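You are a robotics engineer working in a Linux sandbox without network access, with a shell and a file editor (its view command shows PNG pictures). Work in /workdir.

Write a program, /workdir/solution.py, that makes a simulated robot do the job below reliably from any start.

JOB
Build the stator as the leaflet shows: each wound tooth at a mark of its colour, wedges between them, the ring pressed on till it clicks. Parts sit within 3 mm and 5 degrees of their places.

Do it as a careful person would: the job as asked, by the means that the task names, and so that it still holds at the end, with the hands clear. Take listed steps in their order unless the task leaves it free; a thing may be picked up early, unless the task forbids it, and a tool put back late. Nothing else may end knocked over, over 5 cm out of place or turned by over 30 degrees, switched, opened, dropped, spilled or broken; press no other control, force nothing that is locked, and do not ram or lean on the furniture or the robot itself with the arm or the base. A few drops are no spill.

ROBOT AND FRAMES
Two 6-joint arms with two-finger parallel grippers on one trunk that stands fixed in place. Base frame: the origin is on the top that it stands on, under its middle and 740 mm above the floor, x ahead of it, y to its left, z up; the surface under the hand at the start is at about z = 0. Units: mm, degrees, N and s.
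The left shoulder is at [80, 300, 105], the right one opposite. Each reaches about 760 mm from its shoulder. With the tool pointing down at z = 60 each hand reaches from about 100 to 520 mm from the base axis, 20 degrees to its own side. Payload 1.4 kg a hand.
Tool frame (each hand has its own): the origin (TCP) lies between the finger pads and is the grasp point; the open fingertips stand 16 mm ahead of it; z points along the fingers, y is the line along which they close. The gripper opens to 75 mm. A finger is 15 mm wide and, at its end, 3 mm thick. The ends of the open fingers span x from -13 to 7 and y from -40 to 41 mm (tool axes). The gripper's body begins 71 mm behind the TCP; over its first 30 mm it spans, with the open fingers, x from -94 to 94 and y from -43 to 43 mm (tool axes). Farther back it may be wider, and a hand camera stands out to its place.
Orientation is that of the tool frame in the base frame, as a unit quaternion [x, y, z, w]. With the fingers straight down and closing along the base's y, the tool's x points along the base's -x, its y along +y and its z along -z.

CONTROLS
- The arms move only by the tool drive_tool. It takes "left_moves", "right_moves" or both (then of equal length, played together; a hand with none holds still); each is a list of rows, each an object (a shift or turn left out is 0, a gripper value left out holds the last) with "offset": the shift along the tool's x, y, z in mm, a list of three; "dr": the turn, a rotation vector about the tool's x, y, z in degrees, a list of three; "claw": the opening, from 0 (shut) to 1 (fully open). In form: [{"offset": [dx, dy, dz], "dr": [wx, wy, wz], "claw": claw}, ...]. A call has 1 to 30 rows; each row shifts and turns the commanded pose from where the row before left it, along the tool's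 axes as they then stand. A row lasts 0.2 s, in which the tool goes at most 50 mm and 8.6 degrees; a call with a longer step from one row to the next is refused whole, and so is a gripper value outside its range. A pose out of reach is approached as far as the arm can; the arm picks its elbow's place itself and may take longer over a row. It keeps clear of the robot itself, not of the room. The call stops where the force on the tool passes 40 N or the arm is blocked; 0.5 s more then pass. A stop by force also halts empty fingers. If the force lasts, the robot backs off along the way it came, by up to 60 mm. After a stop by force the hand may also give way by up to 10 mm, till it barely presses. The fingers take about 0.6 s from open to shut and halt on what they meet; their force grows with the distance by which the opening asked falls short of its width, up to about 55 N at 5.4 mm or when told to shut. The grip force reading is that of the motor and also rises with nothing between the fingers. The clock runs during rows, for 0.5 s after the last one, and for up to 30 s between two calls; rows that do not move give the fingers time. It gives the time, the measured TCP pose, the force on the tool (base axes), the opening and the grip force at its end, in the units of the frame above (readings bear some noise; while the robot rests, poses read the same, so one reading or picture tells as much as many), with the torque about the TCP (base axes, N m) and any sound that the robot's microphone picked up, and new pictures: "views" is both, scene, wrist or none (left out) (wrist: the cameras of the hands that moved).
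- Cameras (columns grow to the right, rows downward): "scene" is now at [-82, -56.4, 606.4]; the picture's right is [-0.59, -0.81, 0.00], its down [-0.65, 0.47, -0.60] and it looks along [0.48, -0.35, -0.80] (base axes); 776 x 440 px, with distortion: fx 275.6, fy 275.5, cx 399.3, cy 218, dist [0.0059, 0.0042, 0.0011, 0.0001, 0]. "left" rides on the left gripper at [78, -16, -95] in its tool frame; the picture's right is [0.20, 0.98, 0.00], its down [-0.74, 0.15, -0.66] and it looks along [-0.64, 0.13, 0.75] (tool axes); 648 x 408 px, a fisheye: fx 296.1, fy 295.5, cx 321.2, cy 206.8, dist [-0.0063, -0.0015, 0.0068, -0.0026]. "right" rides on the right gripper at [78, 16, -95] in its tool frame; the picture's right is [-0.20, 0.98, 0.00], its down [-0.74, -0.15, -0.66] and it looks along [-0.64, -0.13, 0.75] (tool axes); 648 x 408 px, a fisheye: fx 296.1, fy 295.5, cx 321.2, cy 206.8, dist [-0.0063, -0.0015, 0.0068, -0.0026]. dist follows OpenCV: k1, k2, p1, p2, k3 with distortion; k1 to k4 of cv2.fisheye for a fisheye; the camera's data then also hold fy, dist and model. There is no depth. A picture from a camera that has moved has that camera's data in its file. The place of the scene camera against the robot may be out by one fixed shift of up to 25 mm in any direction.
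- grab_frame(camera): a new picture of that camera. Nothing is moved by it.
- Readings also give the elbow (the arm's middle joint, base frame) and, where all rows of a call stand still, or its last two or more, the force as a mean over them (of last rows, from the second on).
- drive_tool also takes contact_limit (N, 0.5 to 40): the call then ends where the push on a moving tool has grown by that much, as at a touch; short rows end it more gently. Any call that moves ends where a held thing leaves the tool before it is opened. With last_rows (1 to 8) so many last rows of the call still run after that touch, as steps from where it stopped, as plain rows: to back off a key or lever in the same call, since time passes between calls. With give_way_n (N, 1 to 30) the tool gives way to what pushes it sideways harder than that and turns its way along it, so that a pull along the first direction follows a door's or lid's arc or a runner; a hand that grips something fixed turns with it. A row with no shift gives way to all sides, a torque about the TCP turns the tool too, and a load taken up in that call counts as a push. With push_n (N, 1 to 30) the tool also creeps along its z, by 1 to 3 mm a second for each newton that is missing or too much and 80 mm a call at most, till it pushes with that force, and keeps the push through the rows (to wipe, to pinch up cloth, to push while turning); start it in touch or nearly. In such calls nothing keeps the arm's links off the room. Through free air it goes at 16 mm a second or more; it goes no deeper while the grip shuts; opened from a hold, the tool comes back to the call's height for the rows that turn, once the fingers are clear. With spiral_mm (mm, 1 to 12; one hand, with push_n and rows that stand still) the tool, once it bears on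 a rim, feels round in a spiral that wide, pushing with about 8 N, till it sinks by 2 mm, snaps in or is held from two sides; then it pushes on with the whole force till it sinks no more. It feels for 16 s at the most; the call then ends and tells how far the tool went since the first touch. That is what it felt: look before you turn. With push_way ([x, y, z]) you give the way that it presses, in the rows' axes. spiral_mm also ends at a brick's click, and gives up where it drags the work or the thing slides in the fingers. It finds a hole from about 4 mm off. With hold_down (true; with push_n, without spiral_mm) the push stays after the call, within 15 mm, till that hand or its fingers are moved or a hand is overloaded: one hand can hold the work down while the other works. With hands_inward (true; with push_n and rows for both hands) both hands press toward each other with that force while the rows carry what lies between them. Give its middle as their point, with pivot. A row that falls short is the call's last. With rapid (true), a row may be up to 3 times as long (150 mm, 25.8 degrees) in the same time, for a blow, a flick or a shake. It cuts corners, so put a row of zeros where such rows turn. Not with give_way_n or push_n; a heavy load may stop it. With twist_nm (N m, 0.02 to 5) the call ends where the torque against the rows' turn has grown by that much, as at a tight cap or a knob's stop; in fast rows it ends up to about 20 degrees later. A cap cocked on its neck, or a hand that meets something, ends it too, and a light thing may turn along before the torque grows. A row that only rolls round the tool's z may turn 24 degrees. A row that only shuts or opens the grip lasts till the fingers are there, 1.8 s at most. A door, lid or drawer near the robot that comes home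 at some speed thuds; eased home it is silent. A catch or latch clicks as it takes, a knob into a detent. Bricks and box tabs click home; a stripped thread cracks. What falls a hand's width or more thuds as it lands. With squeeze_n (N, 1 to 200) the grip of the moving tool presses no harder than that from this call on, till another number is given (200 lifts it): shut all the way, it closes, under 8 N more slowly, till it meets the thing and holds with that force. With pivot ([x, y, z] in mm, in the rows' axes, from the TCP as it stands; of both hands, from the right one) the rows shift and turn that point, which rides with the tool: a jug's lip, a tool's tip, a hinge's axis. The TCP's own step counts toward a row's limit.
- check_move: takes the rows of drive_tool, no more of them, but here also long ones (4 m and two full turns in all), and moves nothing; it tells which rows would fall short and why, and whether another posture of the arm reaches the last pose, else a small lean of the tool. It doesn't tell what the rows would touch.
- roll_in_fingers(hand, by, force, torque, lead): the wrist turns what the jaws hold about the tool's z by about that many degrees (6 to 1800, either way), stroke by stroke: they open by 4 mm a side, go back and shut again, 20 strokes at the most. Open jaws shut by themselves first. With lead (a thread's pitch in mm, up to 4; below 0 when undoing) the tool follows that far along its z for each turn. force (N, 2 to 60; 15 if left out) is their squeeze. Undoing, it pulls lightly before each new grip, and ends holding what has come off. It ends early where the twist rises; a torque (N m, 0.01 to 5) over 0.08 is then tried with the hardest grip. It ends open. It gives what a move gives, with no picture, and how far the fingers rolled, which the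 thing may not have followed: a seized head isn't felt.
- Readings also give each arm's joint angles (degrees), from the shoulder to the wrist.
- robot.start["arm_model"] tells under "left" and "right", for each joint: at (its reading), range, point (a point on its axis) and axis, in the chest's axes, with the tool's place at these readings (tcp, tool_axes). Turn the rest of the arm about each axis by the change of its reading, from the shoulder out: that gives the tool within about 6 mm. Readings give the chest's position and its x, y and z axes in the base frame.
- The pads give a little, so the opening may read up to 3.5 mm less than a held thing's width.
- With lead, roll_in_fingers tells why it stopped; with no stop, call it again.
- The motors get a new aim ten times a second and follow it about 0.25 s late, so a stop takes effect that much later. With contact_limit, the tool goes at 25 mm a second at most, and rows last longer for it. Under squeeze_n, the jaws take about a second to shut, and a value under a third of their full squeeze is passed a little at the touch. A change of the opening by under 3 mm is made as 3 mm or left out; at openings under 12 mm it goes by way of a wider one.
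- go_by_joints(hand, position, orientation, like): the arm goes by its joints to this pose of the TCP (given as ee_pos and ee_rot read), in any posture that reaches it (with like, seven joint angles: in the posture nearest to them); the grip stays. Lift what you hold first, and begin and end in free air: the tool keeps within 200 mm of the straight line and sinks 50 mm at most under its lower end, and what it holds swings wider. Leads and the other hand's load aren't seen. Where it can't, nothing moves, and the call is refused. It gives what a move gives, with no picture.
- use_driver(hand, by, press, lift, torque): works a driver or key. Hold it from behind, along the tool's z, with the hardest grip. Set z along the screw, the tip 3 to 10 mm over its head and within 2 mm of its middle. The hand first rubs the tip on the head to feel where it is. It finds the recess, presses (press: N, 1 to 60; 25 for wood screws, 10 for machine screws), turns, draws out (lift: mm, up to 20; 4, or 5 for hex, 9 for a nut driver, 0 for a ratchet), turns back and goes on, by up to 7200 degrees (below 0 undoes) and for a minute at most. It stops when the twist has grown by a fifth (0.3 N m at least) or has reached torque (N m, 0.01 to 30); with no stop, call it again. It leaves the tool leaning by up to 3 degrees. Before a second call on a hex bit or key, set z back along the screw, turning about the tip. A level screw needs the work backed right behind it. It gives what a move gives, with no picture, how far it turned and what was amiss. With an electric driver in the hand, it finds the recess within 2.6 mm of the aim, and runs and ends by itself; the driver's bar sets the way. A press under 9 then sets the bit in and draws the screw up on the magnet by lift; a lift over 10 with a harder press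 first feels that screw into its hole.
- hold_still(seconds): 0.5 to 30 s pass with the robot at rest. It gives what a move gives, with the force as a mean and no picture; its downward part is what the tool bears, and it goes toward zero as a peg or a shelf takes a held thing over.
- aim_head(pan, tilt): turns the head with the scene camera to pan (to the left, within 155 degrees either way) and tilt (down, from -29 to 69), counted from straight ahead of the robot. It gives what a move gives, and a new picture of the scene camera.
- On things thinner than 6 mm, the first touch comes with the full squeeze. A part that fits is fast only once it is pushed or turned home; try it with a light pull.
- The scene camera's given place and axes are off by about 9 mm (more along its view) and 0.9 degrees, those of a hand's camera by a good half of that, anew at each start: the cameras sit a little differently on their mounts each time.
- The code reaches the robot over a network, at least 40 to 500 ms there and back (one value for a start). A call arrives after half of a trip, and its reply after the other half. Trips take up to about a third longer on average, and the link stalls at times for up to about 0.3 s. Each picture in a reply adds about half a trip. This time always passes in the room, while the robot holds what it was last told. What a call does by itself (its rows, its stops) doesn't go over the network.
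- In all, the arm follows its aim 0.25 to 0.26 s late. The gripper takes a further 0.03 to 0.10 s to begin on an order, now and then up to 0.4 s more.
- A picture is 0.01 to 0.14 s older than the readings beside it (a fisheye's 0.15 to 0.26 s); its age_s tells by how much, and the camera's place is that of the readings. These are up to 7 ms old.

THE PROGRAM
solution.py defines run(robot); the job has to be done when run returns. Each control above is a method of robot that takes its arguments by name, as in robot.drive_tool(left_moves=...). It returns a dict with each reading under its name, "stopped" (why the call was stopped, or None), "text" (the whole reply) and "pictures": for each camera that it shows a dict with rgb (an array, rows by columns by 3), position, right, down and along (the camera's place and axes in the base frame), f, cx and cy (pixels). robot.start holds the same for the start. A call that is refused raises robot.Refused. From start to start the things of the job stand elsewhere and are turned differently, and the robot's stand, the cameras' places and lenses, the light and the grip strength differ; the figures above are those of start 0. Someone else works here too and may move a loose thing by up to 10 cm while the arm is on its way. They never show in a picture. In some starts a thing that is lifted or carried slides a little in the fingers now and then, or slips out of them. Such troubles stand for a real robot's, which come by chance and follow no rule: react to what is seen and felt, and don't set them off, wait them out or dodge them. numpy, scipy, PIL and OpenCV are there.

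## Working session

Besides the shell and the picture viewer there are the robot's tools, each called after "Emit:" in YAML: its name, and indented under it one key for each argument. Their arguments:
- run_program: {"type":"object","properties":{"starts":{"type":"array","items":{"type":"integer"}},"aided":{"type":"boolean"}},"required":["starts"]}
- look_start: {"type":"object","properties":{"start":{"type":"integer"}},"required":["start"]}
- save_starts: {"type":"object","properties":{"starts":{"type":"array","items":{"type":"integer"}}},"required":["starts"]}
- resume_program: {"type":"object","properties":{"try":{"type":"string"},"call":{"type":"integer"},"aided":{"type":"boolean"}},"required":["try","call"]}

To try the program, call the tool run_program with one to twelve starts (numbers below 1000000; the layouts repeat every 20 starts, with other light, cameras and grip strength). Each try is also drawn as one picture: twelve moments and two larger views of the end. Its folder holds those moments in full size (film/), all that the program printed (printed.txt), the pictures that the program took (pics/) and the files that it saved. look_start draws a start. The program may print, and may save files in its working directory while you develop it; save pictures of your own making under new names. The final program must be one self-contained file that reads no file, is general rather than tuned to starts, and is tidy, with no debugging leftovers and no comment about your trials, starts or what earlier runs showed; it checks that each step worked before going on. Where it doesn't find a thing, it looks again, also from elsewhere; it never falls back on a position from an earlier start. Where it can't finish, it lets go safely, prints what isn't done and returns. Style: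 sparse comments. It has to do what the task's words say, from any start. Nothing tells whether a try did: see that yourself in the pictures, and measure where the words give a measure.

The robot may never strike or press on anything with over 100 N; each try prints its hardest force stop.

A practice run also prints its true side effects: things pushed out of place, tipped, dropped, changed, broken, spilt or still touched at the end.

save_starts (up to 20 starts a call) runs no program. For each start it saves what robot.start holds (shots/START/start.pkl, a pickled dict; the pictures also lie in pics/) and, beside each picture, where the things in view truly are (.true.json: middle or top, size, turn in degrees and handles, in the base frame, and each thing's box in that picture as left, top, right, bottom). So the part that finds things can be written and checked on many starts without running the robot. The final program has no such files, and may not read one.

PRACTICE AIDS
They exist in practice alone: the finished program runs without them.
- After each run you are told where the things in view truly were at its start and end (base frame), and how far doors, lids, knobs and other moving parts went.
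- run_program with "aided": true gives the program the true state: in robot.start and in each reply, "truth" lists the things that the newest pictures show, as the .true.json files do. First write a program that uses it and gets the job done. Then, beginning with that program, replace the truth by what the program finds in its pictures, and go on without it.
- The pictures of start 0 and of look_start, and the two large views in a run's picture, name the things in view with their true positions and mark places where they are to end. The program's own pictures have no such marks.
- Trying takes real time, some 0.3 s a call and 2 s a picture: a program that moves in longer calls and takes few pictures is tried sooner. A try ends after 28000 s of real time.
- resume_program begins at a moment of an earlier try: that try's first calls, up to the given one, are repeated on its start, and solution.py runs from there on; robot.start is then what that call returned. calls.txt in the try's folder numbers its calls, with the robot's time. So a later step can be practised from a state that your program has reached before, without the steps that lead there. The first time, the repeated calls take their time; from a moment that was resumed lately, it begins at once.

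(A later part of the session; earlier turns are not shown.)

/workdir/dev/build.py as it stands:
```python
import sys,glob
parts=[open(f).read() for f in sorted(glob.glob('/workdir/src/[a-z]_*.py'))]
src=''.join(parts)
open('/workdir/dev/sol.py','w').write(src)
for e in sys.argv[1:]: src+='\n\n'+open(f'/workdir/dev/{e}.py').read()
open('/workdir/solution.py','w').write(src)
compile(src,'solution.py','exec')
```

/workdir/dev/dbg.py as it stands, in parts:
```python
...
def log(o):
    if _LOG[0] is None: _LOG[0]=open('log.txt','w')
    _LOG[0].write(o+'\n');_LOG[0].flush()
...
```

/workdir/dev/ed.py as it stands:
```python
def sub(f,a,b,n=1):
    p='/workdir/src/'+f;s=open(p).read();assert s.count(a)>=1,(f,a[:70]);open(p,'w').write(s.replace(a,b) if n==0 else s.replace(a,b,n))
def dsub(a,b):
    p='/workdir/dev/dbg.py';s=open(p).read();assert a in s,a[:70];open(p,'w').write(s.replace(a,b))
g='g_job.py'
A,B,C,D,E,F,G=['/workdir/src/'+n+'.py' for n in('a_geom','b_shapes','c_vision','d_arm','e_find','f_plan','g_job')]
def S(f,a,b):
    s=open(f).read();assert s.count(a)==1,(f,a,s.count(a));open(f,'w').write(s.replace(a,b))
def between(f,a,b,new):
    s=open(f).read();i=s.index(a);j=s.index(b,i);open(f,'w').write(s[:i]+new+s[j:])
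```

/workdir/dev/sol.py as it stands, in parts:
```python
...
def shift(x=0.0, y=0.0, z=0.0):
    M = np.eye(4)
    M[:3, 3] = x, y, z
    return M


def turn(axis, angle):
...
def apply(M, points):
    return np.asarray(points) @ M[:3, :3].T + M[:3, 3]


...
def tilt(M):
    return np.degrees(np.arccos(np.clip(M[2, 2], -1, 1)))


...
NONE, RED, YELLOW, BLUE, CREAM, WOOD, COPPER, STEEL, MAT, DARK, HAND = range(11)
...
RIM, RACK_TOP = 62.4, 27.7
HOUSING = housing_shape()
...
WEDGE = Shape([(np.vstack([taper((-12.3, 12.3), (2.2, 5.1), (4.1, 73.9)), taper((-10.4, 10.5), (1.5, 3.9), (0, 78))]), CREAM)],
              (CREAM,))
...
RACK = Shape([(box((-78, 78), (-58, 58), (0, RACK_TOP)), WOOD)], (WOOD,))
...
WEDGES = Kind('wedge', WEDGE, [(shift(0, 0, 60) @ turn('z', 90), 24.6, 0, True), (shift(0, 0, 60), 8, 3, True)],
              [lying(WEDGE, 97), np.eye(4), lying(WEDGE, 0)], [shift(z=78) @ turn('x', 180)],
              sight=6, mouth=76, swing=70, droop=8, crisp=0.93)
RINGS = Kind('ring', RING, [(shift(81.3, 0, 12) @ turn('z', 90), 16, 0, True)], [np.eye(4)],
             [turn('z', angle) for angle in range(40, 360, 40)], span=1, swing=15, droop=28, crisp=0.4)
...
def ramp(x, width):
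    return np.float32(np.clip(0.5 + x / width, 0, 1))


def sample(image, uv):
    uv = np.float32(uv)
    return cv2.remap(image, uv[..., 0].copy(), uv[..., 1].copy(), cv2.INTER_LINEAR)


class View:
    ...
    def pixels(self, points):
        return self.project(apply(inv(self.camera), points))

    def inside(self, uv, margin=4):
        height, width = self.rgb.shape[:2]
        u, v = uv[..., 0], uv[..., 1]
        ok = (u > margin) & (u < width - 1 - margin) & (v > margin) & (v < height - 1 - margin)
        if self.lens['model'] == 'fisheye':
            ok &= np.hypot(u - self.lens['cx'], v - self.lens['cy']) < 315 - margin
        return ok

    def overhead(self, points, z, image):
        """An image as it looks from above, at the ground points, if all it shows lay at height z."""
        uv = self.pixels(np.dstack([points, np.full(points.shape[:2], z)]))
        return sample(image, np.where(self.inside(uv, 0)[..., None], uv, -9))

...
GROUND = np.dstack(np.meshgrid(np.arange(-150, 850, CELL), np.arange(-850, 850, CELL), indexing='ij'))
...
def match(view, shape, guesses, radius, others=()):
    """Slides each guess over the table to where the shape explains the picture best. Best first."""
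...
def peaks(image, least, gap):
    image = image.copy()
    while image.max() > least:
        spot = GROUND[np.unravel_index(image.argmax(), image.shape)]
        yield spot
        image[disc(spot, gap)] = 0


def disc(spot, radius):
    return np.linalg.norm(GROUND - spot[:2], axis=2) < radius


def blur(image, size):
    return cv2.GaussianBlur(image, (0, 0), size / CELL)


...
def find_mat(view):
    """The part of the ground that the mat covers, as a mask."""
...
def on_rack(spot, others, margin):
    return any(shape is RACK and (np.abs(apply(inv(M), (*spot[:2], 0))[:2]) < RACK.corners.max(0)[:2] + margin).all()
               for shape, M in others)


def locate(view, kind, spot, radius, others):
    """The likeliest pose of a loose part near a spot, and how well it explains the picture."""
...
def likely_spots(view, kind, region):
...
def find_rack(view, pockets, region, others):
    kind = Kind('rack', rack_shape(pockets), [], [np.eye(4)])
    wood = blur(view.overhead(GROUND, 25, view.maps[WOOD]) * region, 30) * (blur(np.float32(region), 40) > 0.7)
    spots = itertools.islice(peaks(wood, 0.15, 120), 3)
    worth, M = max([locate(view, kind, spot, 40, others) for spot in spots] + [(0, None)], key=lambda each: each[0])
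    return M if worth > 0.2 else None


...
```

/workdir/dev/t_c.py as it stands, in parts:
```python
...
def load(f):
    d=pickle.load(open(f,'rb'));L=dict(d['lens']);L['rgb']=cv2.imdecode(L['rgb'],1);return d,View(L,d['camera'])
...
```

View /workdir/a.png

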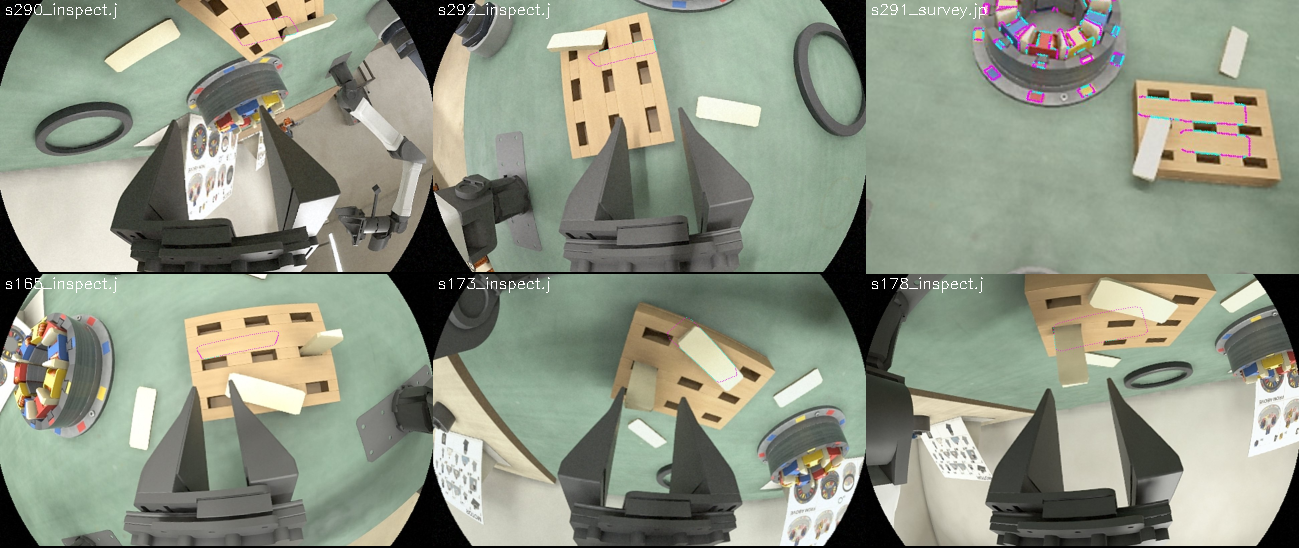

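```bash
cd /workdir && cat > dev/t_c2.py <<'E'
from t_c import *
def abv(v,uv):
    sm=cv2.GaussianBlur(v.rgb,(0,0),.7);lg=np.log(sm+6);a,b=lg[...,0]-lg[...,1],lg[...,2]-lg[...,1];val=sm.max(2)
    g=(a<-.08)&(a>-.45)&(b<-.03)&(b>-.45)&(val>40)
    return np.c_[sample(a-np.median(a[g])-.18,uv[None])[0],sample(b-np.median(b[g])-.16,uv[None])[0],sample(val,uv[None])[0]/np.median(val[g]),sample(val,uv[None])[0]]
out={}
for R in sorted(glob.glob('/workdir/runs/057_start*'))+['/workdir/runs/056_start272']:
    T0=pickle.load(open(R+'/v001_survey.pkl','rb'))['truth'];W=[t for t in T0 if 'wedge' in t['name']]
    rack=shift(*W[4]['centre'][:2])@turn('z',W[4]['yaw'])
    for f in sorted(glob.glob(R+'/v*_s[ue][ra]*.pkl')+glob.glob(R+'/v*_inspect.pkl')+glob.glob(R+'/v*_trouble.pkl'))[::2]:
        d,v=load(f);cam=(R[-3:],'scene' if v.lens['model']!='fisheye' else 'L' if v.lens['cx']==load.__dict__.setdefault(R,v.lens['cx']) else 'R')
        if cam[1]=='scene': v.camera=v.camera
        for t in d['truth'] or []:
            if 'wedge' in t['name'] and t['tilt']>80:
                P=np.array(t['centre'],float)+[0,0,3]+np.c_[np.mgrid[-12:13:4,-12:13:4].reshape(2,-1).T,np.zeros(49)];uv=v.pixels(P)
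                if v.inside(uv).all():
                    x=abv(v,uv);x=x[x[:,2]>np.percentile(x[:,2],75)]
                    if len(x) and np.median(x[:,2])>1.25: out.setdefault(('wedge',*cam),[]).append(np.median(x,0))
        uv=v.pixels(apply(rack,[(x,y,27.7) for x in(-70,-26,26,70) for y in(-50,-20,20,50)]))
        if v.inside(uv).all():
            x=abv(v,uv);x=x[(x[:,0]>.1)&(x[:,2]>.7)]
            if len(x)>7: out.setdefault(('wood',*cam),[]).append(np.median(x,0))
np.set_printoptions(precision=2,suppress=True)
for k in sorted(out):
    x=np.array(out[k]);print(*k,len(x),'a %.2f..%.2f b %.2f..%.2f rel %.2f..%.2f val %d'%(*np.percentile(x[:,0],[10,90]),*np.percentile(x[:,1],[10,90]),*np.percentile(x[:,2],[10,90]),np.median(x[:,3])))
E
cd dev && OMP_NUM_THREADS=1 python t_c2.py
```

```text
wedge 272 L 12 a 0.02..0.07 b -0.25..-0.20 rel 1.68..2.02 val 219
wedge 272 scene 9 a 0.01..0.04 b -0.21..-0.18 rel 1.84..1.88 val 254
wedge 281 L 20 a -0.02..0.05 b -0.24..-0.10 rel 1.54..1.75 val 247
wedge 281 scene 14 a -0.02..-0.01 b -0.06..-0.02 rel 1.62..1.62 val 213
wedge 286 L 5 a 0.05..0.06 b -0.25..-0.22 rel 1.81..2.24 val 210
wedge 286 scene 2 a 0.06..0.06 b -0.22..-0.22 rel 2.02..2.07 val 224
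wedge 288 L 27 a 0.01..0.09 b -0.28..-0.18 rel 1.64..1.88 val 248
wedge 288 scene 8 a 0.01..0.01 b -0.03..-0.03 rel 1.27..1.29 val 254
wedge 292 L 8 a 0.01..0.07 b -0.24..-0.22 rel 1.72..1.97 val 233
wedge 292 scene 5 a 0.05..0.06 b -0.23..-0.23 rel 1.77..1.86 val 230
wedge 295 L 44 a -0.02..0.04 b -0.22..-0.00 rel 1.46..1.72 val 248
wedge 295 scene 16 a -0.00..-0.00 b -0.07..-0.06 rel 1.67..1.68 val 254
wedge 297 L 7 a 0.06..0.58 b -0.47..-0.12 rel 1.36..1.97 val 187
wedge 297 scene 9 a 0.06..0.26 b -0.23..-0.19 rel 1.60..2.02 val 192
wood 272 L 5 a 0.20..0.22 b -0.40..-0.34 rel 1.46..1.59 val 166
wood 272 scene 10 a 0.22..0.22 b -0.37..-0.36 rel 1.35..1.51 val 201
wood 281 L 17 a 0.19..0.22 b -0.40..-0.34 rel 1.20..1.56 val 212
wood 281 scene 17 a 0.16..0.17 b -0.36..-0.34 rel 1.34..1.56 val 203
wood 286 L 1 a 0.22..0.22 b -0.37..-0.37 rel 1.51..1.51 val 179
wood 286 scene 3 a 0.22..0.23 b -0.38..-0.37 rel 1.41..1.58 val 172
wood 288 L 15 a 0.21..0.24 b -0.40..-0.37 rel 1.16..1.39 val 176
wood 288 scene 5 a 0.14..0.20 b -0.37..-0.36 rel 1.23..1.29 val 253
wood 292 L 3 a 0.22..0.23 b -0.39..-0.36 rel 1.42..1.61 val 179
wood 292 scene 4 a 0.22..0.22 b -0.36..-0.36 rel 1.21..1.47 val 164
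wood 295 L 25 a 0.16..0.21 b -0.38..-0.34 rel 1.25..1.50 val 216
wood 295 scene 10 a 0.17..0.20 b -0.35..-0.34 rel 1.32..1.47 val 220
wood 297 scene 6 a 0.23..0.23 b -0.37..-0.35 rel 1.39..1.54 val 155
```

```bash
cd /workdir/dev && cp sol.py sol_old.py && cat > e.py <<'E'
from ed import *
S(C,'''        if green.sum() > 500:  # the mat tells the colour cast
            a, b = a - np.median(a[green]) - 0.18, b - np.median(b[green]) - 0.16
        lit = ramp(value - 22, 14)
''','''        bright = 240
        if green.sum() > 500:  # the mat tells the colour cast and the exposure
            a, b = a - np.median(a[green]) - 0.18, b - np.median(b[green]) - 0.16
            bright = min(bright, 1.42 * np.median(value[green]))
        lit, glare = ramp(value - 22, 14), ramp(value - bright, 20) * ramp(0.07 - b, 0.08)
        woody = ramp(a - np.interp(value, (150, 200), (0.18, 0.125)), 0.08)
''')
S(C,'''            CREAM: (ramp(-b - 0.15, 0.1) * ramp(b + 0.62, 0.2) * ramp(a + 0.07, 0.08) * ramp(0.18 - a, 0.1)
                    * ramp(value - 55, 30)),
            WOOD: ramp(a - 0.18, 0.1) * ramp(0.6 - a, 0.2) * ramp(-b - 0.2, 0.1),
''','''            CREAM: (np.maximum(ramp(-b - 0.15, 0.1), glare) * ramp(b + 0.62, 0.2) * ramp(a + 0.07, 0.08) * (1 - woody)
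                    * ramp(value - 55, 30)),
            WOOD: woody * ramp(0.6 - a, 0.2) * ramp(-b - 0.2, 0.1),
''')
S(E,'''    levels = (0, RACK_TOP) if kind is not RINGS and on_rack(spot, others, 25) else (0,)
    for level, rest in itertools.product(levels, kind.rests):
''','''    rests = [(0, rest) for rest in kind.rests]
    if on_rack(spot, others, 25):
        rests += [(RACK_TOP, rest) for rest in kind.rests if rest[2, 2] < 0.9]
    for level, rest in rests:
''')
S(E,'''            worth = match(view, kind.shape, [fit.pose], 0, others)[0][0] * (0.6 + 0.5 * fit.score - afloat - inverted)
''','''            plain = 0.8 * (1 - fit.score) * (kind is WEDGES)  # any pale patch has a wedge's colour
            worth = match(view, kind.shape, [fit.pose], 0, others)[0][0] * (0.6 + 0.5 * fit.score - afloat - inverted - plain)
''')
S(E,"    return best[0] - 0.2 * (kind is WEDGES), best[1]  # pale wood passes for a wedge\n","    return best\n")
between(E,"    if kind is WEDGES:  # the leaflet","    distance = np.hypot(*np.meshgrid",'''    if kind is not RINGS:
        seen = view.overhead(GROUND, kind.sight, view.maps[kind.shape.keys[0]])
        broad = 2 * blur(seen, 40) * (kind is WEDGES)  # the leaflet and the arms are pale too
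        return peaks((blur(seen, 10) - broad) * region, 0.08, 45)
''')
E
python e.py && cd .. && python dev/build.py dbg x_wdrop && cat > dev/t_w2.py <<'E'
from t_c import *
import time
step=int(sys.argv[1])
for R in sorted(glob.glob('/workdir/runs/057_start*'))+['/workdir/runs/056_start272']:
    T0=pickle.load(open(R+'/v001_survey.pkl','rb'))['truth'];W=[t for t in T0 if 'wedge' in t['name']]
    fs=sorted(glob.glob(R+'/v*_survey.pkl'));fs=[f for f in fs if sum(pickle.load(open(f,'rb'))['filled'][2])==3][::step][:4]
    for f in fs:
        d,v=load(f);mat=find_mat(v);reg=mat&~disc(d['housing'][:2,3],95);H=[(HOUSING,d['housing'])];t0=time.time()
        rack=find_rack(v,d['pockets'],reg,H);found=rack is not None
        true=shift(*W[4]['centre'][:2])@turn('z',W[4]['yaw'])
        if rack is None: rack=true
        if rack[:3,0]@true[:3,0]<0: rack=rack@turn('z',180)
        others=H+[(RACK,rack)]+[(WEDGE,rack@p) for p in d['pockets']]
        o=[]
        for s in list(likely_spots(v,WEDGES,reg))[:8]:
            w,M=locate(v,WEDGES,s,30,others)
            if w>.1: o.append('%.2f%s%s'%(w,apply(M,WEDGE.middle).round().astype(int),'L' if tilt(M)>30 else ''))
        print(R[-3:],f[-15:-11],len(d['pockets']),found,' '.join(o),'TRUE',[t['centre'] for t in d['truth'] if 'wedge' in t['name'] and (t['tilt']>10 or abs(t['centre'][2]-46)>2)],'%.0fs'%(time.time()-t0))
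E
cd dev && OMP_NUM_THREADS=1 python t_w2.py 2 | sed 's/\.0//g; s/  */ /g'
```

```text
281 v046 7 True 0.59[ 376 -210 4]L 0.22[ 92 529 3]L 0.24[ 125 -414 4]L 0.25[493 419 4]L 0.42[513 43 39] 0.33[558 44 40] TRUE [] 1s
281 v080 4 True 0.74[193 -24 3]L 0.56[ 375 -211 4]L 0.74[193 -24 3]L 0.21[ 125 -421 4]L 0.13[ 287 -145 40]L 0.56[ 375 -211 4]L 0.25[493 418 4]L TRUE [[197, -15, 4]] 1s
281 v089 4 True 0.74[193 -24 3]L 0.56[ 375 -211 4]L 0.74[193 -24 3]L 0.32[ 129 -410 12]L 0.13[ 287 -145 40]L 0.56[ 375 -211 4]L 0.26[493 418 4]L TRUE [[197, -15, 4]] 1s
281 v109 3 True 0.75[196 -20 3]L 0.57[ 379 -207 4]L 0.25[ 129 -410 3]L 0.75[196 -20 3]L 0.26[495 421 4]L 0.59[ 379 -207 4]L TRUE [[197, -15, 4]] 1s
286 v051 7 True 0.79[ 324 -243 4]L 0.35[523 302 4]L 0.26[ 120 -458 3]L 0.29[ 124 -443 4]L 0.27[ 129 -410 13]L TRUE [] 1s
286 v077 1 True 0.85[195 -36 12]L 0.35[522 299 4]L 0.44[ 129 -419 12]L 0.18[ 347 -232 4]L 0.34[ 294 -253 5]L 0.34[ 117 -480 12]L 0.43[ 131 -407 13]L TRUE [[192, -38, 12], [355, -220, 6]] 1s
286 v096 0 True 0.32[ 133 -396 4]L 0.35[522 299 4]L 0.28[ 113 -516 4]L 0.12[ 352 -228 12]L 0.68[ 330 -246 3]L 0.29[ 125 -461 4]L 0.36[ 135 -385 12]L 0.16[356 13 12]L TRUE [[367, -214, 4]] 1s
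288 v048 7 True 0.73[154 148 4]L 0.15[200 54 39] 0.29[ 115 -354 12]L 0.42[128 471 4]L 0.73[154 148 4]L TRUE [[145, 141, 4]] 1s
288 v070 5 True 0.73[154 149 4]L 0.26[ 115 -354 12]L 0.40[130 464 4]L 0.73[154 149 4]L 0.46[531 556 3]L TRUE [[145, 141, 4]] 1s
288 v076 4 True 0.74[154 149 4]L 0.27[ 116 -355 12]L 0.70[ 173 -135 3]L 0.42[123 475 4]L 0.70[ 173 -135 4]L 0.45[531 567 4]L TRUE [[145, 141, 4], [168, -144, 4]] 1s
288 v100 1 True 0.73[153 149 4]L 0.75[ 240 -115 4]L 0.26[ 116 -354 12]L 0.38[129 464 4]L 0.75[ 240 -115 4]L 0.44[530 560 3]L TRUE [[145, 141, 4], [327, 92, 47]] 1s
292 v052 7 True 0.43[135 486 13]L 0.43[143 445 13]L 0.49[150 382 3]L 0.23[183 114 39] 0.50[150 382 3]L TRUE [[157, 67, 32]] 1s
292 v074 1 True 0.86[ 159 -118 2]L 0.74[320 88 2]L 0.75[320 88 2]L 0.80[167 67 31]L 0.86[ 159 -118 2]L 0.46[136 481 12]L TRUE [[156, 67, 32], [149, -119, 4]] 1s
292 v102 0 True 0.87[ 157 -121 3]L 0.86[ 157 -121 3]L 0.50[129 495 4]L 0.28[138 446 4]L 0.53[148 382 3]L 0.37[141 432 4]L 0.27[120 551 12]L TRUE [[300, 220, 47], [147, -121, 4]] 1s
295 v051 7 True 0.79[222 43 3]L 0.79[222 43 3]L 0.39[120 438 4]L 0.38[ 127 -403 12]L 0.40[128 404 4]L 0.37[119 442 4]L TRUE [[221, 37, 4]] 1s
295 v074 3 True 0.79[222 43 3]L 0.79[222 43 3]L 0.68[ 178 -100 39]L 0.67[176 -98 32]L 0.47[ 126 -405 13]L 0.34[127 412 13]L TRUE [[178, -104, 32], [221, 37, 4]] 1s
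295 v085 1 True 0.79[221 44 3]L 0.79[221 44 3]L 0.34[127 399 4]L 0.47[ 126 -404 13]L 0.37[127 397 4]L 0.40[116 466 13]L 0.61[492 613 11]L 0.30[488 508 2]L TRUE [[178, -104, 32], [221, 37, 4]] 1s
295 v095 1 True 0.79[221 44 3]L 0.36[123 425 4]L 0.36[ 127 -400 13]L 0.79[221 44 3]L 0.27[126 414 4]L 0.30[488 507 2]L 0.60[492 613 11]L TRUE [[178, -104, 32], [221, 37, 4]] 1s
297 v053 7 True 0.75[139 12 4]L 0.23[171 -31 39] 0.77[139 12 4]L 0.20[ 120 -399 4]L 0.53[479 -77 39] 0.40[502 288 12]L TRUE [[145, 10, 4]] 1s
297 v079 1 True 0.76[139 13 3]L 0.18[188 -66 40]L 0.76[139 13 4]L 0.73[ 273 -107 3]L 0.25[ 122 -399 12]L 0.52[478 -77 39] 0.41[500 288 13]L 0.33[104 539 3]L TRUE [[145, 10, 4], [210, -99, 40]] 1s
297 v128 0 True 0.76[139 12 4]L 0.76[139 12 4]L 0.26[ 120 -398 3]L 0.41[501 287 12]L 0.53[479 -78 39] 0.26[117 535 12]L 0.40[ 123 -396 12]L 0.25[ 108 -480 12]L TRUE [[145, 10, 4], [400, 77, 47]] 1s
272 v065 2 True 0.73[311 47 11]L 0.15[203 11 39] 0.42[121 542 12]L 0.70[315 47 2]L 0.26[611 200 3]L 0.29[136 464 3]L TRUE [[306, 48, 4]] 1s
272 v085 0 True 0.74[315 47 3]L 0.74[315 47 3]L 0.42[125 533 12]L 0.29[133 474 12]L 0.51[142 392 4]L 0.34[618 197 5]L 0.40[596 587 4]L TRUE [[306, 48, 4]] 1s
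272 v097 0 True 0.83[ 225 -138 4]L 0.83[ 225 -138 3]L 0.40[118 545 12]L 0.54[111 600 12]L 0.33[620 207 6]L 0.40[597 587 4]L 0.35[584 549 4]L TRUE [[217, -140, 4]] 1s
272 v103 0 True 0.83[ 216 -141 3]L 0.82[ 216 -141 3]L 0.23[118 524 12]L 0.46[142 392 3]L 0.37[620 207 5]L 0.40[597 587 4]L 0.36[137 436 13]L TRUE [[208, -143, 4]] 1s
```

```bash
cd /workdir/dev && cat > e.py <<'E'
from ed import *
S(E,'''        broad = 2 * blur(seen, 40) * (kind is WEDGES)  # the leaflet and the arms are pale too
        return peaks((blur(seen, 10) - broad) * region, 0.08, 45)
''','''        if kind is WEDGES:  # the leaflet and the arms are pale too, but larger
            _, labels, sizes, _ = cv2.connectedComponentsWithStats(np.uint8(blur(seen, 4) > 0.15))
            seen = seen * (sizes[labels, cv2.CC_STAT_AREA] < 1000)
        return peaks(blur(seen, 10) * region, 0.08, 45)
''')
E
python e.py && cd .. && python dev/build.py dbg x_wdrop && cd dev && sed -i 's/if w>.1:/if w>.3:/' t_w2.py && OMP_NUM_THREADS=1 python t_w2.py 3 | sed 's/\.0//g; s/  */ /g; s/ TRUE.*//' 
cat > t_w3.py <<'E'
from t_c import *
for R in sorted(glob.glob('/workdir/runs/057_start*')):
    T0=pickle.load(open(R+'/v001_survey.pkl','rb'))['truth'];W=[t for t in T0 if 'wedge' in t['name']];rack=shift(*W[4]['centre'][:2])@turn('z',W[4]['yaw'])
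    fs=sorted(glob.glob(R+'/v*_search.pkl'));fs=fs[::max(1,len(fs)//5)][:5]
    for f in fs:
        d,v=load(f);v.blockers=[];reg=disc(v.camera[:2,3],450)&~disc(d['housing'][:2,3],95)&(GROUND[...,0]>30)&(GROUND[...,0]<600)&(np.abs(GROUND[...,1])<450)
        others=[(HOUSING,d['housing']),(RACK,rack)]+[(WEDGE,rack@p) for p in d['pockets']];o=[]
        for s in list(likely_spots(v,WEDGES,reg))[:8]:
            w,M=locate(v,WEDGES,s,30,others)
            if w>.3: o.append('%.2f%s%s'%(w,apply(M,WEDGE.middle).round().astype(int),'L' if tilt(M)>30 else ''))
        print(R[-3:],f[-15:-11],len(d['pockets']),' '.join(o))
E
OMP_NUM_THREADS=1 python t_w3.py | sed 's/  */ /g'
```

```text
281 v046 7 True
281 v084 4 True 0.74[193 -24 3]L
281 v109 3 True 0.74[195 -20 3]L 0.74[196 -20 3]L
281 v124 2 True 0.74[196 -20 3]L 0.75[196 -20 3]L
286 v051 7 True 0.31[ 126 -423 13]L 0.31[ 112 -485 11]L
286 v087 0 True 0.69[190 99 39] 0.33[ 128 -439 4]L 0.36[ 127 -444 4]L 0.36[ 119 -477 12]L 0.40[ 131 -412 13]L
288 v048 7 True 0.73[154 148 4]L
288 v073 4 True 0.73[154 149 4]L 0.70[ 174 -135 3]L 0.70[ 173 -135 3]L
288 v100 1 True 0.75[ 240 -115 4]L 0.73[153 149 4]L 0.75[ 240 -115 4]L 0.31[496 224 12]L
288 v112 1 False 0.76[ 240 -115 4]L 0.73[153 149 4]L 0.76[ 240 -115 4]L 0.32[496 224 12]L
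292 v052 7 True
292 v097 0 True 0.86[ 158 -120 3]L 0.36[150 384 3]L 0.50[145 429 13]L 0.49[145 434 12]L 0.86[ 158 -120 3]L
295 v051 7 True 0.79[222 43 3]L 0.38[120 437 4]L 0.38[120 439 4]L 0.40[128 403 4]L 0.39[110 486 4]L 0.37[ 127 -403 12]L
295 v082 2 True 0.79[221 44 3]L 0.35[119 439 4]L 0.40[120 446 4]L 0.36[126 396 4]L 0.43[ 126 -404 13]L
295 v095 1 True 0.79[221 44 3]L 0.36[123 425 4]L 0.42[116 444 4]L 0.37[ 124 -403 4]L
295 v107 1 True 0.79[221 44 3]L 0.41[124 436 12]L 0.37[124 435 12]L 0.44[126 418 13]L 0.37[ 126 -403 13]L 0.51[116 474 12]L
297 v053 7 True
297 v103 1 True 0.82[263 215 39] 0.39[500 127 3]L
272 v065 2 True 0.71[315 47 3]L 0.33[586 207 4]L
272 v088 0 True 0.37[620 208 6]L 0.71[315 47 3]L 0.42[619 208 6]L 0.32[584 208 4]L
272 v103 0 True 0.35[620 206 6]L 0.37[619 206 6]L 0.82[ 216 -141 3]L 0.82[ 216 -141 3]L
272 v112 0 True 0.36[621 209 6]L 0.41[620 209 6]L 0.83[239 -94 3]L 0.33[141 394 4]L 0.41[139 417 13]L 0.83[239 -94 3]L
281 v179 2 0.85[ 374 -215 4]L 0.51[ 238 -120 39] 0.85[ 374 -215 4]L 0.36[611 28 8]L
281 v198 2 0.32[ 246 -120 39] 0.34[500 139 3]L
281 v220 2 
281 v243 1 0.34[500 142 3]L
281 v271 1 0.32[499 151 3]L
295 v026 9 0.34[461 384 1]L
295 v108 1 
295 v137 1 0.76[217 33 -2]L 0.80[ 348 -174 -2]L 0.80[ 348 -174 -3]L 0.76[217 35 -4]L 0.76[217 33 -2]L
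295 v145 1 0.82[222 40 3]L 0.82[222 40 3]L 0.51[192 47 38]
295 v164 1 0.69[217 34 -2]L 0.76[ 347 -174 -2]L 0.76[ 347 -174 -2]L 0.69[217 34 -2]L 0.68[217 33 -1]L 0.68[217 35 -3]L
```

```bash
cd /workdir; ls; wc -l src/*; cat dev/build.py
```

```text
a.png
dev
pics
runs
shots
solution.py
src
start0
  118 src/a_geom.py
  190 src/b_shapes.py
  171 src/c_vision.py
  360 src/d_arm.py
  203 src/e_find.py
  145 src/f_plan.py
  796 src/g_job.py
 1983 total
import sys,glob
parts=[open(f).read() for f in sorted(glob.glob('/workdir/src/[a-z]_*.py'))]
src=''.join(parts)
open('/workdir/dev/sol.py','w').write(src)
for e in sys.argv[1:]: src+='\n\n'+open(f'/workdir/dev/{e}.py').read()
open('/workdir/solution.py','w').write(src)
compile(src,'solution.py','exec')
```

```bash
cd /workdir; sed -n 1,330p src/g_job.py
```

```text
# ---------------------------------------------------------------- the job

PATIENCE = 16  # tries without progress
SLIPS = [shift(x, 0, z + 10) @ turn('y', angle) @ shift(z=-10)  # how a part may have moved between the pads
         for x, z, angle in itertools.product((0, -5, 5), (0, -5, 5, 11), (0, -7, 7, -14, 14, -23, 23, -34, 34))]
ASTRAY = [shift(x, 0, z + 10) @ turn('y', angle) @ shift(z=-10)  # how a part may stand off its place
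          for x, z, angle in itertools.product((0, -8, 8), range(0, 57, 7), (0, -8, 8, -18, 18, -30))]


def empty(seats):
    return [seat for seat in seats if not seat.filled]


class Job:
    def __init__(self, robot):
        self.robot, self.arms = robot, [Arm(robot, 'left'), Arm(robot, 'right')]
        self.frame, self.prepared = None, False
        self.mat = self.free = self.lost = None
        self.rack = self.heading = self.leaflet = None
        self.votes = 0  # the evidence that the thick edges in the rack point along its heading
        self.loose, self.pockets, self.setbacks, self.unreviewed = [], list(POCKETS), [], []
        self.presses = itertools.count()
        self.steps = [[Seat(kind, turn('z', 40 * k) @ shift(58.2, 0, 8)) for k in range(first, 9, 3)]
                      for first, kind in enumerate(TEETH)]
        self.steps.append([Seat(WEDGES, turn('z', 20 + 40 * k) @ shift(57.2, 0, 8)) for k in range(9)])
        self.steps.append([Seat(RINGS, shift(z=55.5))])

    # ------------------------------------------------------------ what is where

    @property
    def housing(self):
        return self.frame.housing()

    @property
    def clicked(self):
        return self.steps[-1][0].filled and any('snap' in arm.heard for arm in self.arms)

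    def stator(self, housing=None, skip=None):
        housing = self.housing if housing is None else housing
        return [(seat.kind.shape, housing @ seat.pose) for step in self.steps for seat in step
                if seat.filled and seat is not skip]

    def fixed(self):
        return [(HOUSING, self.housing)] + self.stator()

    def bodies(self, skip=None):
        aids = [(shape, M) for shape, M in ((RACK, self.rack), (LEAFLET, self.leaflet)) if M is not None]
        return self.fixed() + aids + [(part.kind.shape, part.pose) for part in self.loose if part is not skip]

    def place_rack(self, M):
        if M is not None:
            self.loose += [Part(WEDGES, None, pocket) for pocket in self.pockets]
            self.move_rack(M if self.heading is None or M[:3, 0] @ self.heading > 0 else M @ turn('z', 180))

    def move_rack(self, M):
        self.rack, self.heading = M, M[:3, 0]
        for part in self.loose:
            if part.pocket is not None:
                part.pose = M @ part.pocket @ turn('z', 180 * (self.votes < 0))

    def scene(self):
        picture = self.robot.grab_frame(camera='scene')['pictures']['scene']
        return View(picture, camera_pose(picture))

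    def prepare(self):
        for arm in self.arms:
            learnt = arm.learn_mount()
            arm.park()
            if not (learnt or arm.learn_mount()):
                raise Trouble(f'the {arm.hand} hand does not see its fingers')
        for pan in (0, 40, -40, None):
            fit = find_housing(self.scene())
            if fit.score > 0.3:
                break
            if pan is None:
                raise Trouble('the housing is not in sight')
            self.robot.aim_head(pan=pan, tilt=55)
        self.frame = Frame(self.arms, fit.pose)
        for arm in sorted(self.arms, key=lambda arm: np.linalg.norm(arm.base - fit.pose[:3, 3])):
            self.acquaint(self.use(arm))
        self.prepared = True

    def viewpoint(self, arm, point, roll=0, distance=130):
        """A pose from which the hand's camera sees a point."""
        point = np.array(point, float)
        for back in range(distance, 500, 30):
            M = shift(*point) @ turn('z', bearing(point - arm.base) + roll) @ DOWN @ shift(z=-back)
            M = arm.leaning(M, 60, point)
            if M is not None and M[2, 3] > CLEAR + 35 and not crowding(arm, M):
                return M
        raise Trouble('a place is out of sight')

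    def acquaint(self, arm):
        """Learns an arm's joint offsets from how it sees the housing."""
        seen = 0
        for roll in (-70, 0, 70):
            arm.travel(self.viewpoint(arm, apply(self.housing, (0, 0, 40)), roll, 150), 75)
            view = arm.look()
            fit = find_housing(view, self.stator())
            if fit.score > 0.4:
                self.frame.learn(arm, view, fit)
                seen += 1
        if not seen:
            raise Trouble(f'the {arm.hand} hand does not see the housing')

    def use(self, arm):
        for other in self.arms:
            if other is not arm:
                other.park()
        return arm

    def parts(self, kind):
        return [part for part in self.loose if part.kind is kind]

    def failures(self, part):
        """The picks that came to nothing at a part's place; None stands for a try that did not get that far."""
        return [pick for spot, pick in self.setbacks if np.linalg.norm(part.middle - spot) < 25]

    def missing(self):
        """The kinds of which fewer parts are known than are needed."""
        return [step[0].kind for step in self.steps if len(empty(step)) > len(self.parts(step[0].kind))]

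    def notice(self, view, kinds, region):
        """Takes over the loose parts that a picture shows in a region of the ground."""
        region, others = region & self.mat & ~disc(self.housing[:2, 3], 95), self.fixed()
        if WEDGES in kinds and self.rack is None and self.pockets:
            self.place_rack(find_rack(view, self.pockets, region, others))
        racked = [part for part in self.loose if part.pocket is not None]
        if self.rack is not None:
            others += [(RACK, self.rack)] + [(WEDGE, part.pose) for part in racked]
        for part in find_loose(view, [kind for kind in kinds if kind is not WEDGES or WEDGES in self.missing()], region, others):
            self.loose = [other for other in self.loose if other in racked or not part.overlaps(other)] + [part]

    def survey(self, kind):
        """Finds the loose parts anew, at least one of the given kind."""
        for arm in self.arms:
            arm.park()
        view = self.scene()
        fit = find_housing(view, self.stator())
        if fit.score > 0.25:
            view.camera = shift(*self.housing[:3, 3] - fit.pose[:3, 3]) @ view.camera
        self.mat, self.free = find_mat(view), view.overhead(GROUND, 0, view.maps[MAT]) > 0.3
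        self.leaflet = self.arms[0].leaflet = self.arms[1].leaflet = find_leaflet(view, self.mat)
        self.loose, self.rack = [], None if self.pockets else self.rack
        self.notice(view, self.missing(), self.mat)
        note('survey', self, view)
        self.search(kind)

    def search(self, kind):
        """Looks over the mat with the hands' cameras."""
        teeth = [part.middle for part in self.loose if part.kind in TEETH]
        hint = self.lost if self.lost is not None else np.mean(teeth + [self.housing[:3, 3]], 0)
        lookouts = [(arm.base + apply(turn('z', yaw + roll / 4.5), (300, 0, 0)), arm, np.r_[yaw, LOOKOUT, roll])
                    for arm in self.arms for yaw in (-55, -18, 18, 55) for roll in (-90, 90)]
        for spot, arm, q in sorted(lookouts, key=lambda each: np.linalg.norm(each[0] - hint)):
            if all(len(self.failures(part)) > 2 for part in self.parts(kind)) and self.mat[disc(spot, 120)].any():
                self.use(arm).withdraw(q)
                view = arm.look()
                self.notice(view, self.missing(), disc(view.camera[:2, 3], 450))
                note('search', self, view)

    def inspect(self, arm, part):
        """Brings the poses of a part and of its neighbours up to date from the hand's camera."""
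        view, spot = arm.look(), part.middle
        if part.pocket is not None:
            return self.inspect_rack(view, part)
        worth, M = locate(view, part.kind, spot, 35, self.bodies(part))
        note('inspect', view, part, worth, M)
        self.loose.remove(part)
        self.notice(view, {part.kind, *[step[0].kind for step in self.steps[:3] if empty(step)]}, disc(spot, 140))
        if worth < (0.25 if M is None or abs(M[2, 2]) > 0.9 else 0.15):
            found = [other for other in self.parts(part.kind) if other.pocket is None and np.linalg.norm(other.middle - spot) < 140]
            if not found:
                raise Trouble(f'the {part.kind.name} is not where it was')
            M = min(found, key=lambda other: np.linalg.norm(other.middle - spot)).pose
        self.loose = [other for other in self.loose if other.pocket is not None or not Part(part.kind, M).overlaps(other)] + [part]
        self.orient(view, part, M)

    def orient(self, view, part, M):
        """Gives a part a new pose, with a tooth's cap at the end that the pictures speak for."""
        if part.kind.capped:
            evidence = cap_evidence(view, part.kind, M, self.bodies(part)) + part.trust * M[:3, 2] @ part.pose[:3, 2]
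            note('cap', view, part, M, evidence, self)
            M, part.trust = M @ part.kind.twins[int(evidence < 0)], min(abs(evidence), 100)
        part.pose = M

    def see_end(self, arm, part):
        """Looks at a tooth from beyond one of its ends, where the cap or the bare winding shows."""
        axis, found = part.pose[:3, 2], []
        for side, roll in itertools.product((120, -120), range(-90, 91, 45)):
            with contextlib.suppress(Trouble):
                M = self.viewpoint(arm, part.middle + side * axis * (1, 1, 0), roll, 110)
                camera = M @ arm.mount
                found.append((np.abs([axis, camera[:3, 2]] @ unit(part.middle - camera[:3, 3])).sum(), M))
        if found:
            arm.travel(max(found, key=lambda each: each[0])[1], 75)
            view, guesses = arm.look(), [part.pose @ twin for twin in part.kind.twins]
            self.orient(view, part, match(view, part.kind.shape, guesses, 20, self.bodies(part))[0][1])

    def inspect_rack(self, view, part):
        shapes, others = [rack_shape(self.pockets, yaw) for yaw in (0, 180)], self.fixed()
        guess = match(view, shapes[0], [self.rack @ turn('z', yaw) for yaw in (0, -6, 6)], 40, others)[0][1]
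        fits = [Fit([(view, shape)], guess, (10, 10, 4, 1, 1, 5), others) for shape in shapes]
        if max(fit.score for fit in fits) < 0.35:
            raise Trouble('the rack is not where it was')
        self.votes += fits[0].score - fits[1].score
        self.move_rack(fits[int(self.votes < 0)].pose)
        fit = Fit([(view, WEDGE)], part.pose, (2, 2, 1, 1, 1, 3), self.bodies(part), (5, 3, 2))
        note('rack', view, part, fit, fits, shapes[int(self.votes < 0)], self)
        part.pose = fit.pose

    # ------------------------------------------------------------ choosing

    def direct(self, part, seats):
        """For each seat, the cost of bringing the part there, or else onto its foot, with one plain pick."""
        costs = np.full(len(seats), 40.0)
        for pick, (k, seat) in itertools.product(picks(self.arms, part, self.bodies(part), True), enumerate(seats)):
            if pick.cost < costs[k] and part.kind.standable(pick.hold):
                onward = placing(pick.arm, part.kind, pick.hold, self.housing @ seat.pose)[0] if pick.final else RELAY
                costs[k] = min(costs[k], pick.cost + pick.arm.parked + onward)
        return costs

    def choose(self, seats):
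        """The next part and its seat, such that the other parts find seats too."""
        parts = self.parts(seats[0].kind)
        if not parts:
            raise Trouble(f'no {seats[0].kind.name} in sight')
        costs = np.array([self.direct(part, seats) + 25 * len(self.failures(part)) for part in parts])
        i, j = min(zip(*linear_sum_assignment(costs)), key=lambda pair: costs[pair])
        return parts[i], seats[j]

    def spots(self, part):
        """Free places on the mat to put a part down, those between the arms first."""
        gap = cv2.distanceTransform(np.uint8(cv2.medianBlur(np.uint8(self.free), 5)), cv2.DIST_L2, 5) * CELL
        circles = [(post, 130) for post in POSTS]
        for shape, M in self.bodies(part):
            circles += ([(apply(M, (40, y, 0)), 130) for y in range(-200, 201, 100)] if shape is LEAFLET
                        else [(apply(M, shape.middle), 0.8 * shape.radius)])
        for middle, radius in circles:
            gap = np.minimum(gap, np.linalg.norm(GROUND - middle[:2], axis=2) - radius)
        reach = np.array([np.linalg.norm(GROUND - arm.base[:2], axis=2) for arm in self.arms])
        merit = np.minimum(gap, 90) - np.maximum(reach.max(0) - 420, 0) / 10 + 100
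        merit *= (gap > 0.8 * part.kind.shape.radius + 10) & (reach.min(0) < 430) & (GROUND[..., 0] > 100)
        return list(itertools.islice(peaks(merit, 1, 60), 14))

    def stands(self, part, arm, hold):
        """Poses on the mat in which the arm can leave a part, upright if the hold allows, each with its cost."""
        kind, obstacles, posts = part.kind, self.bodies(part), [POLE, arm.base[:2] * (1, -1)]
        lying = [rest @ twin for rest, twin in itertools.product(kind.rests, kind.twins) if abs(rest[2, 2]) < 0.9]
        rests, flattest = (kind.equals[:2], -0.4) if kind.standable(hold) else (lying, -0.7)
        for spot, rest, yaw in itertools.product(self.spots(part), rests, range(0, 360, 30)):
            there = shift(*spot) @ turn('z', yaw) @ rest
            tool = there @ inv(hold)
            q = arm.solve(tool) if tool[2, 2] < flattest else None
            if q is None or crowding(arm, tool) or distance_matrix(bulk(arm.hand, q)[5:, :2], posts).min() < 130:
                continue
            points = apply(tool, hand_points(55))
            if points[:, 2].min() > -1 and room(points, obstacles) > 8 and arm_clear(arm, q, obstacles):
                yield strain(q), there

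    def stopovers(self, part, arm, hold, seats):
        """The stands, ranked by how well the part can be taken from there for one of the seats."""
        found = []
        for cost, there in itertools.islice(self.stands(part, arm, hold), 60):
            found.append((cost + (self.direct(Part(part.kind, there), seats).min() if seats else 0), there))
            if sum(each[0] < 5 for each in found) > 3:
                break
        return sorted(found, key=lambda each: each[0])

    def plan(self, part, seat, seats, last):
        """A pick, like the last one if that will do, and the seat it leads to; None if it leads to the table."""
        rounds = [(self.arms, margin) for margin in (14, 7, 0)]
        for arms, margin in rounds if last is None else [([last.arm], 14), *rounds]:
            found = self.cheapest(part, seat, seats, last, arms, margin)
            if found:
                return found
        raise Trouble(f'no way to bring a {part.kind.name} to its place')

    def cheapest(self, part, seat, seats, last, arms, margin):
        relay, failed = RELAY * (2 if part.kind is WEDGES else 1), self.failures(part)
        queue = [(pick.cost + 12 * sum(pick.like(other, 25) for other in failed)
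                  + (pick.arm.parked if last is None else 15 * (not pick.like(last)) + 10 * (pick.arm is not last.arm)),
                  k, pick, None, None) for k, pick in enumerate(picks(arms, part, self.bodies(part)))]
        heapq.heapify(queue)
        while queue:
            total, k, pick, cost, goal = heapq.heappop(queue)
            if cost is None:
                costs = [placing(pick.arm, part.kind, pick.hold, self.housing @ each.pose)[0] + 8 * (each is not seat)
                         if pick.final else np.inf for each in seats]
                detour = relay * (1 if part.kind.standable(pick.hold) else 2 + abs(pick.hold[2, 2]))
                heapq.heappush(queue, (total + min(*costs, detour), k, pick, min(costs), seats[np.argmin(costs)]))
            elif self.feasible(part, pick, min(4, margin) if pick.like(last) else margin):
                if cost > relay and any(each[0] + relay < cost for each in self.stopovers(part, pick.arm, pick.hold, seats)):
                    return pick, None
                if cost < np.inf:
                    return pick, goal
        return None

    def feasible(self, part, pick, margin):
        """Whether the arm reaches all the way and keeps a margin from the robot's own body."""
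        arm = pick.arm
        away = np.r_[min((pick.tool[:2, 3] - spot for spot in POSTS), key=np.linalg.norm), 0]
        cramped = np.linalg.norm(away) < 150 and part.pocket is None
        try:
            ready = self.ready(pick)
            pick.way_out = way_out(pick, part, unit(away) * cramped, self.bodies(part))
            path = arm.line(ready, pick.tool) + pick.way_out
            arm.route(ready)
        except Trouble:
            return False
        if not all(arm_clear(arm, q, self.bodies(part)) for q in path):
            return False
        if distance_matrix([ready[:2, 3], pick.tool[:2, 3]], POSTS).min() > 250:
            return True
        self.use(arm)
        nearer = [inverse(arm.hand, shift(*-unit(away) * margin) @ arm.pose_at(q)) for q in path]
        return arm.possible(arm.route(ready) + path + list(np.clip(nearer, LOWEST, HIGHEST - 2)))

    # ------------------------------------------------------------ handling

    @staticmethod
    def ready(pick):
        back = (CLEAR - 5 - apply(pick.tool, (0, 0, 16))[2]) / -pick.tool[2, 2]
        return pick.arm.pose_at(pick.arm.joints(pick.tool @ shift(z=-back), apply(pick.tool, (0, 0, 16 - back))))

    def approach(self, part, pick):
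        """Sets the open fingers round a part."""
        arm, tool, (ground, top) = pick.arm, pick.tool, part.heights
```

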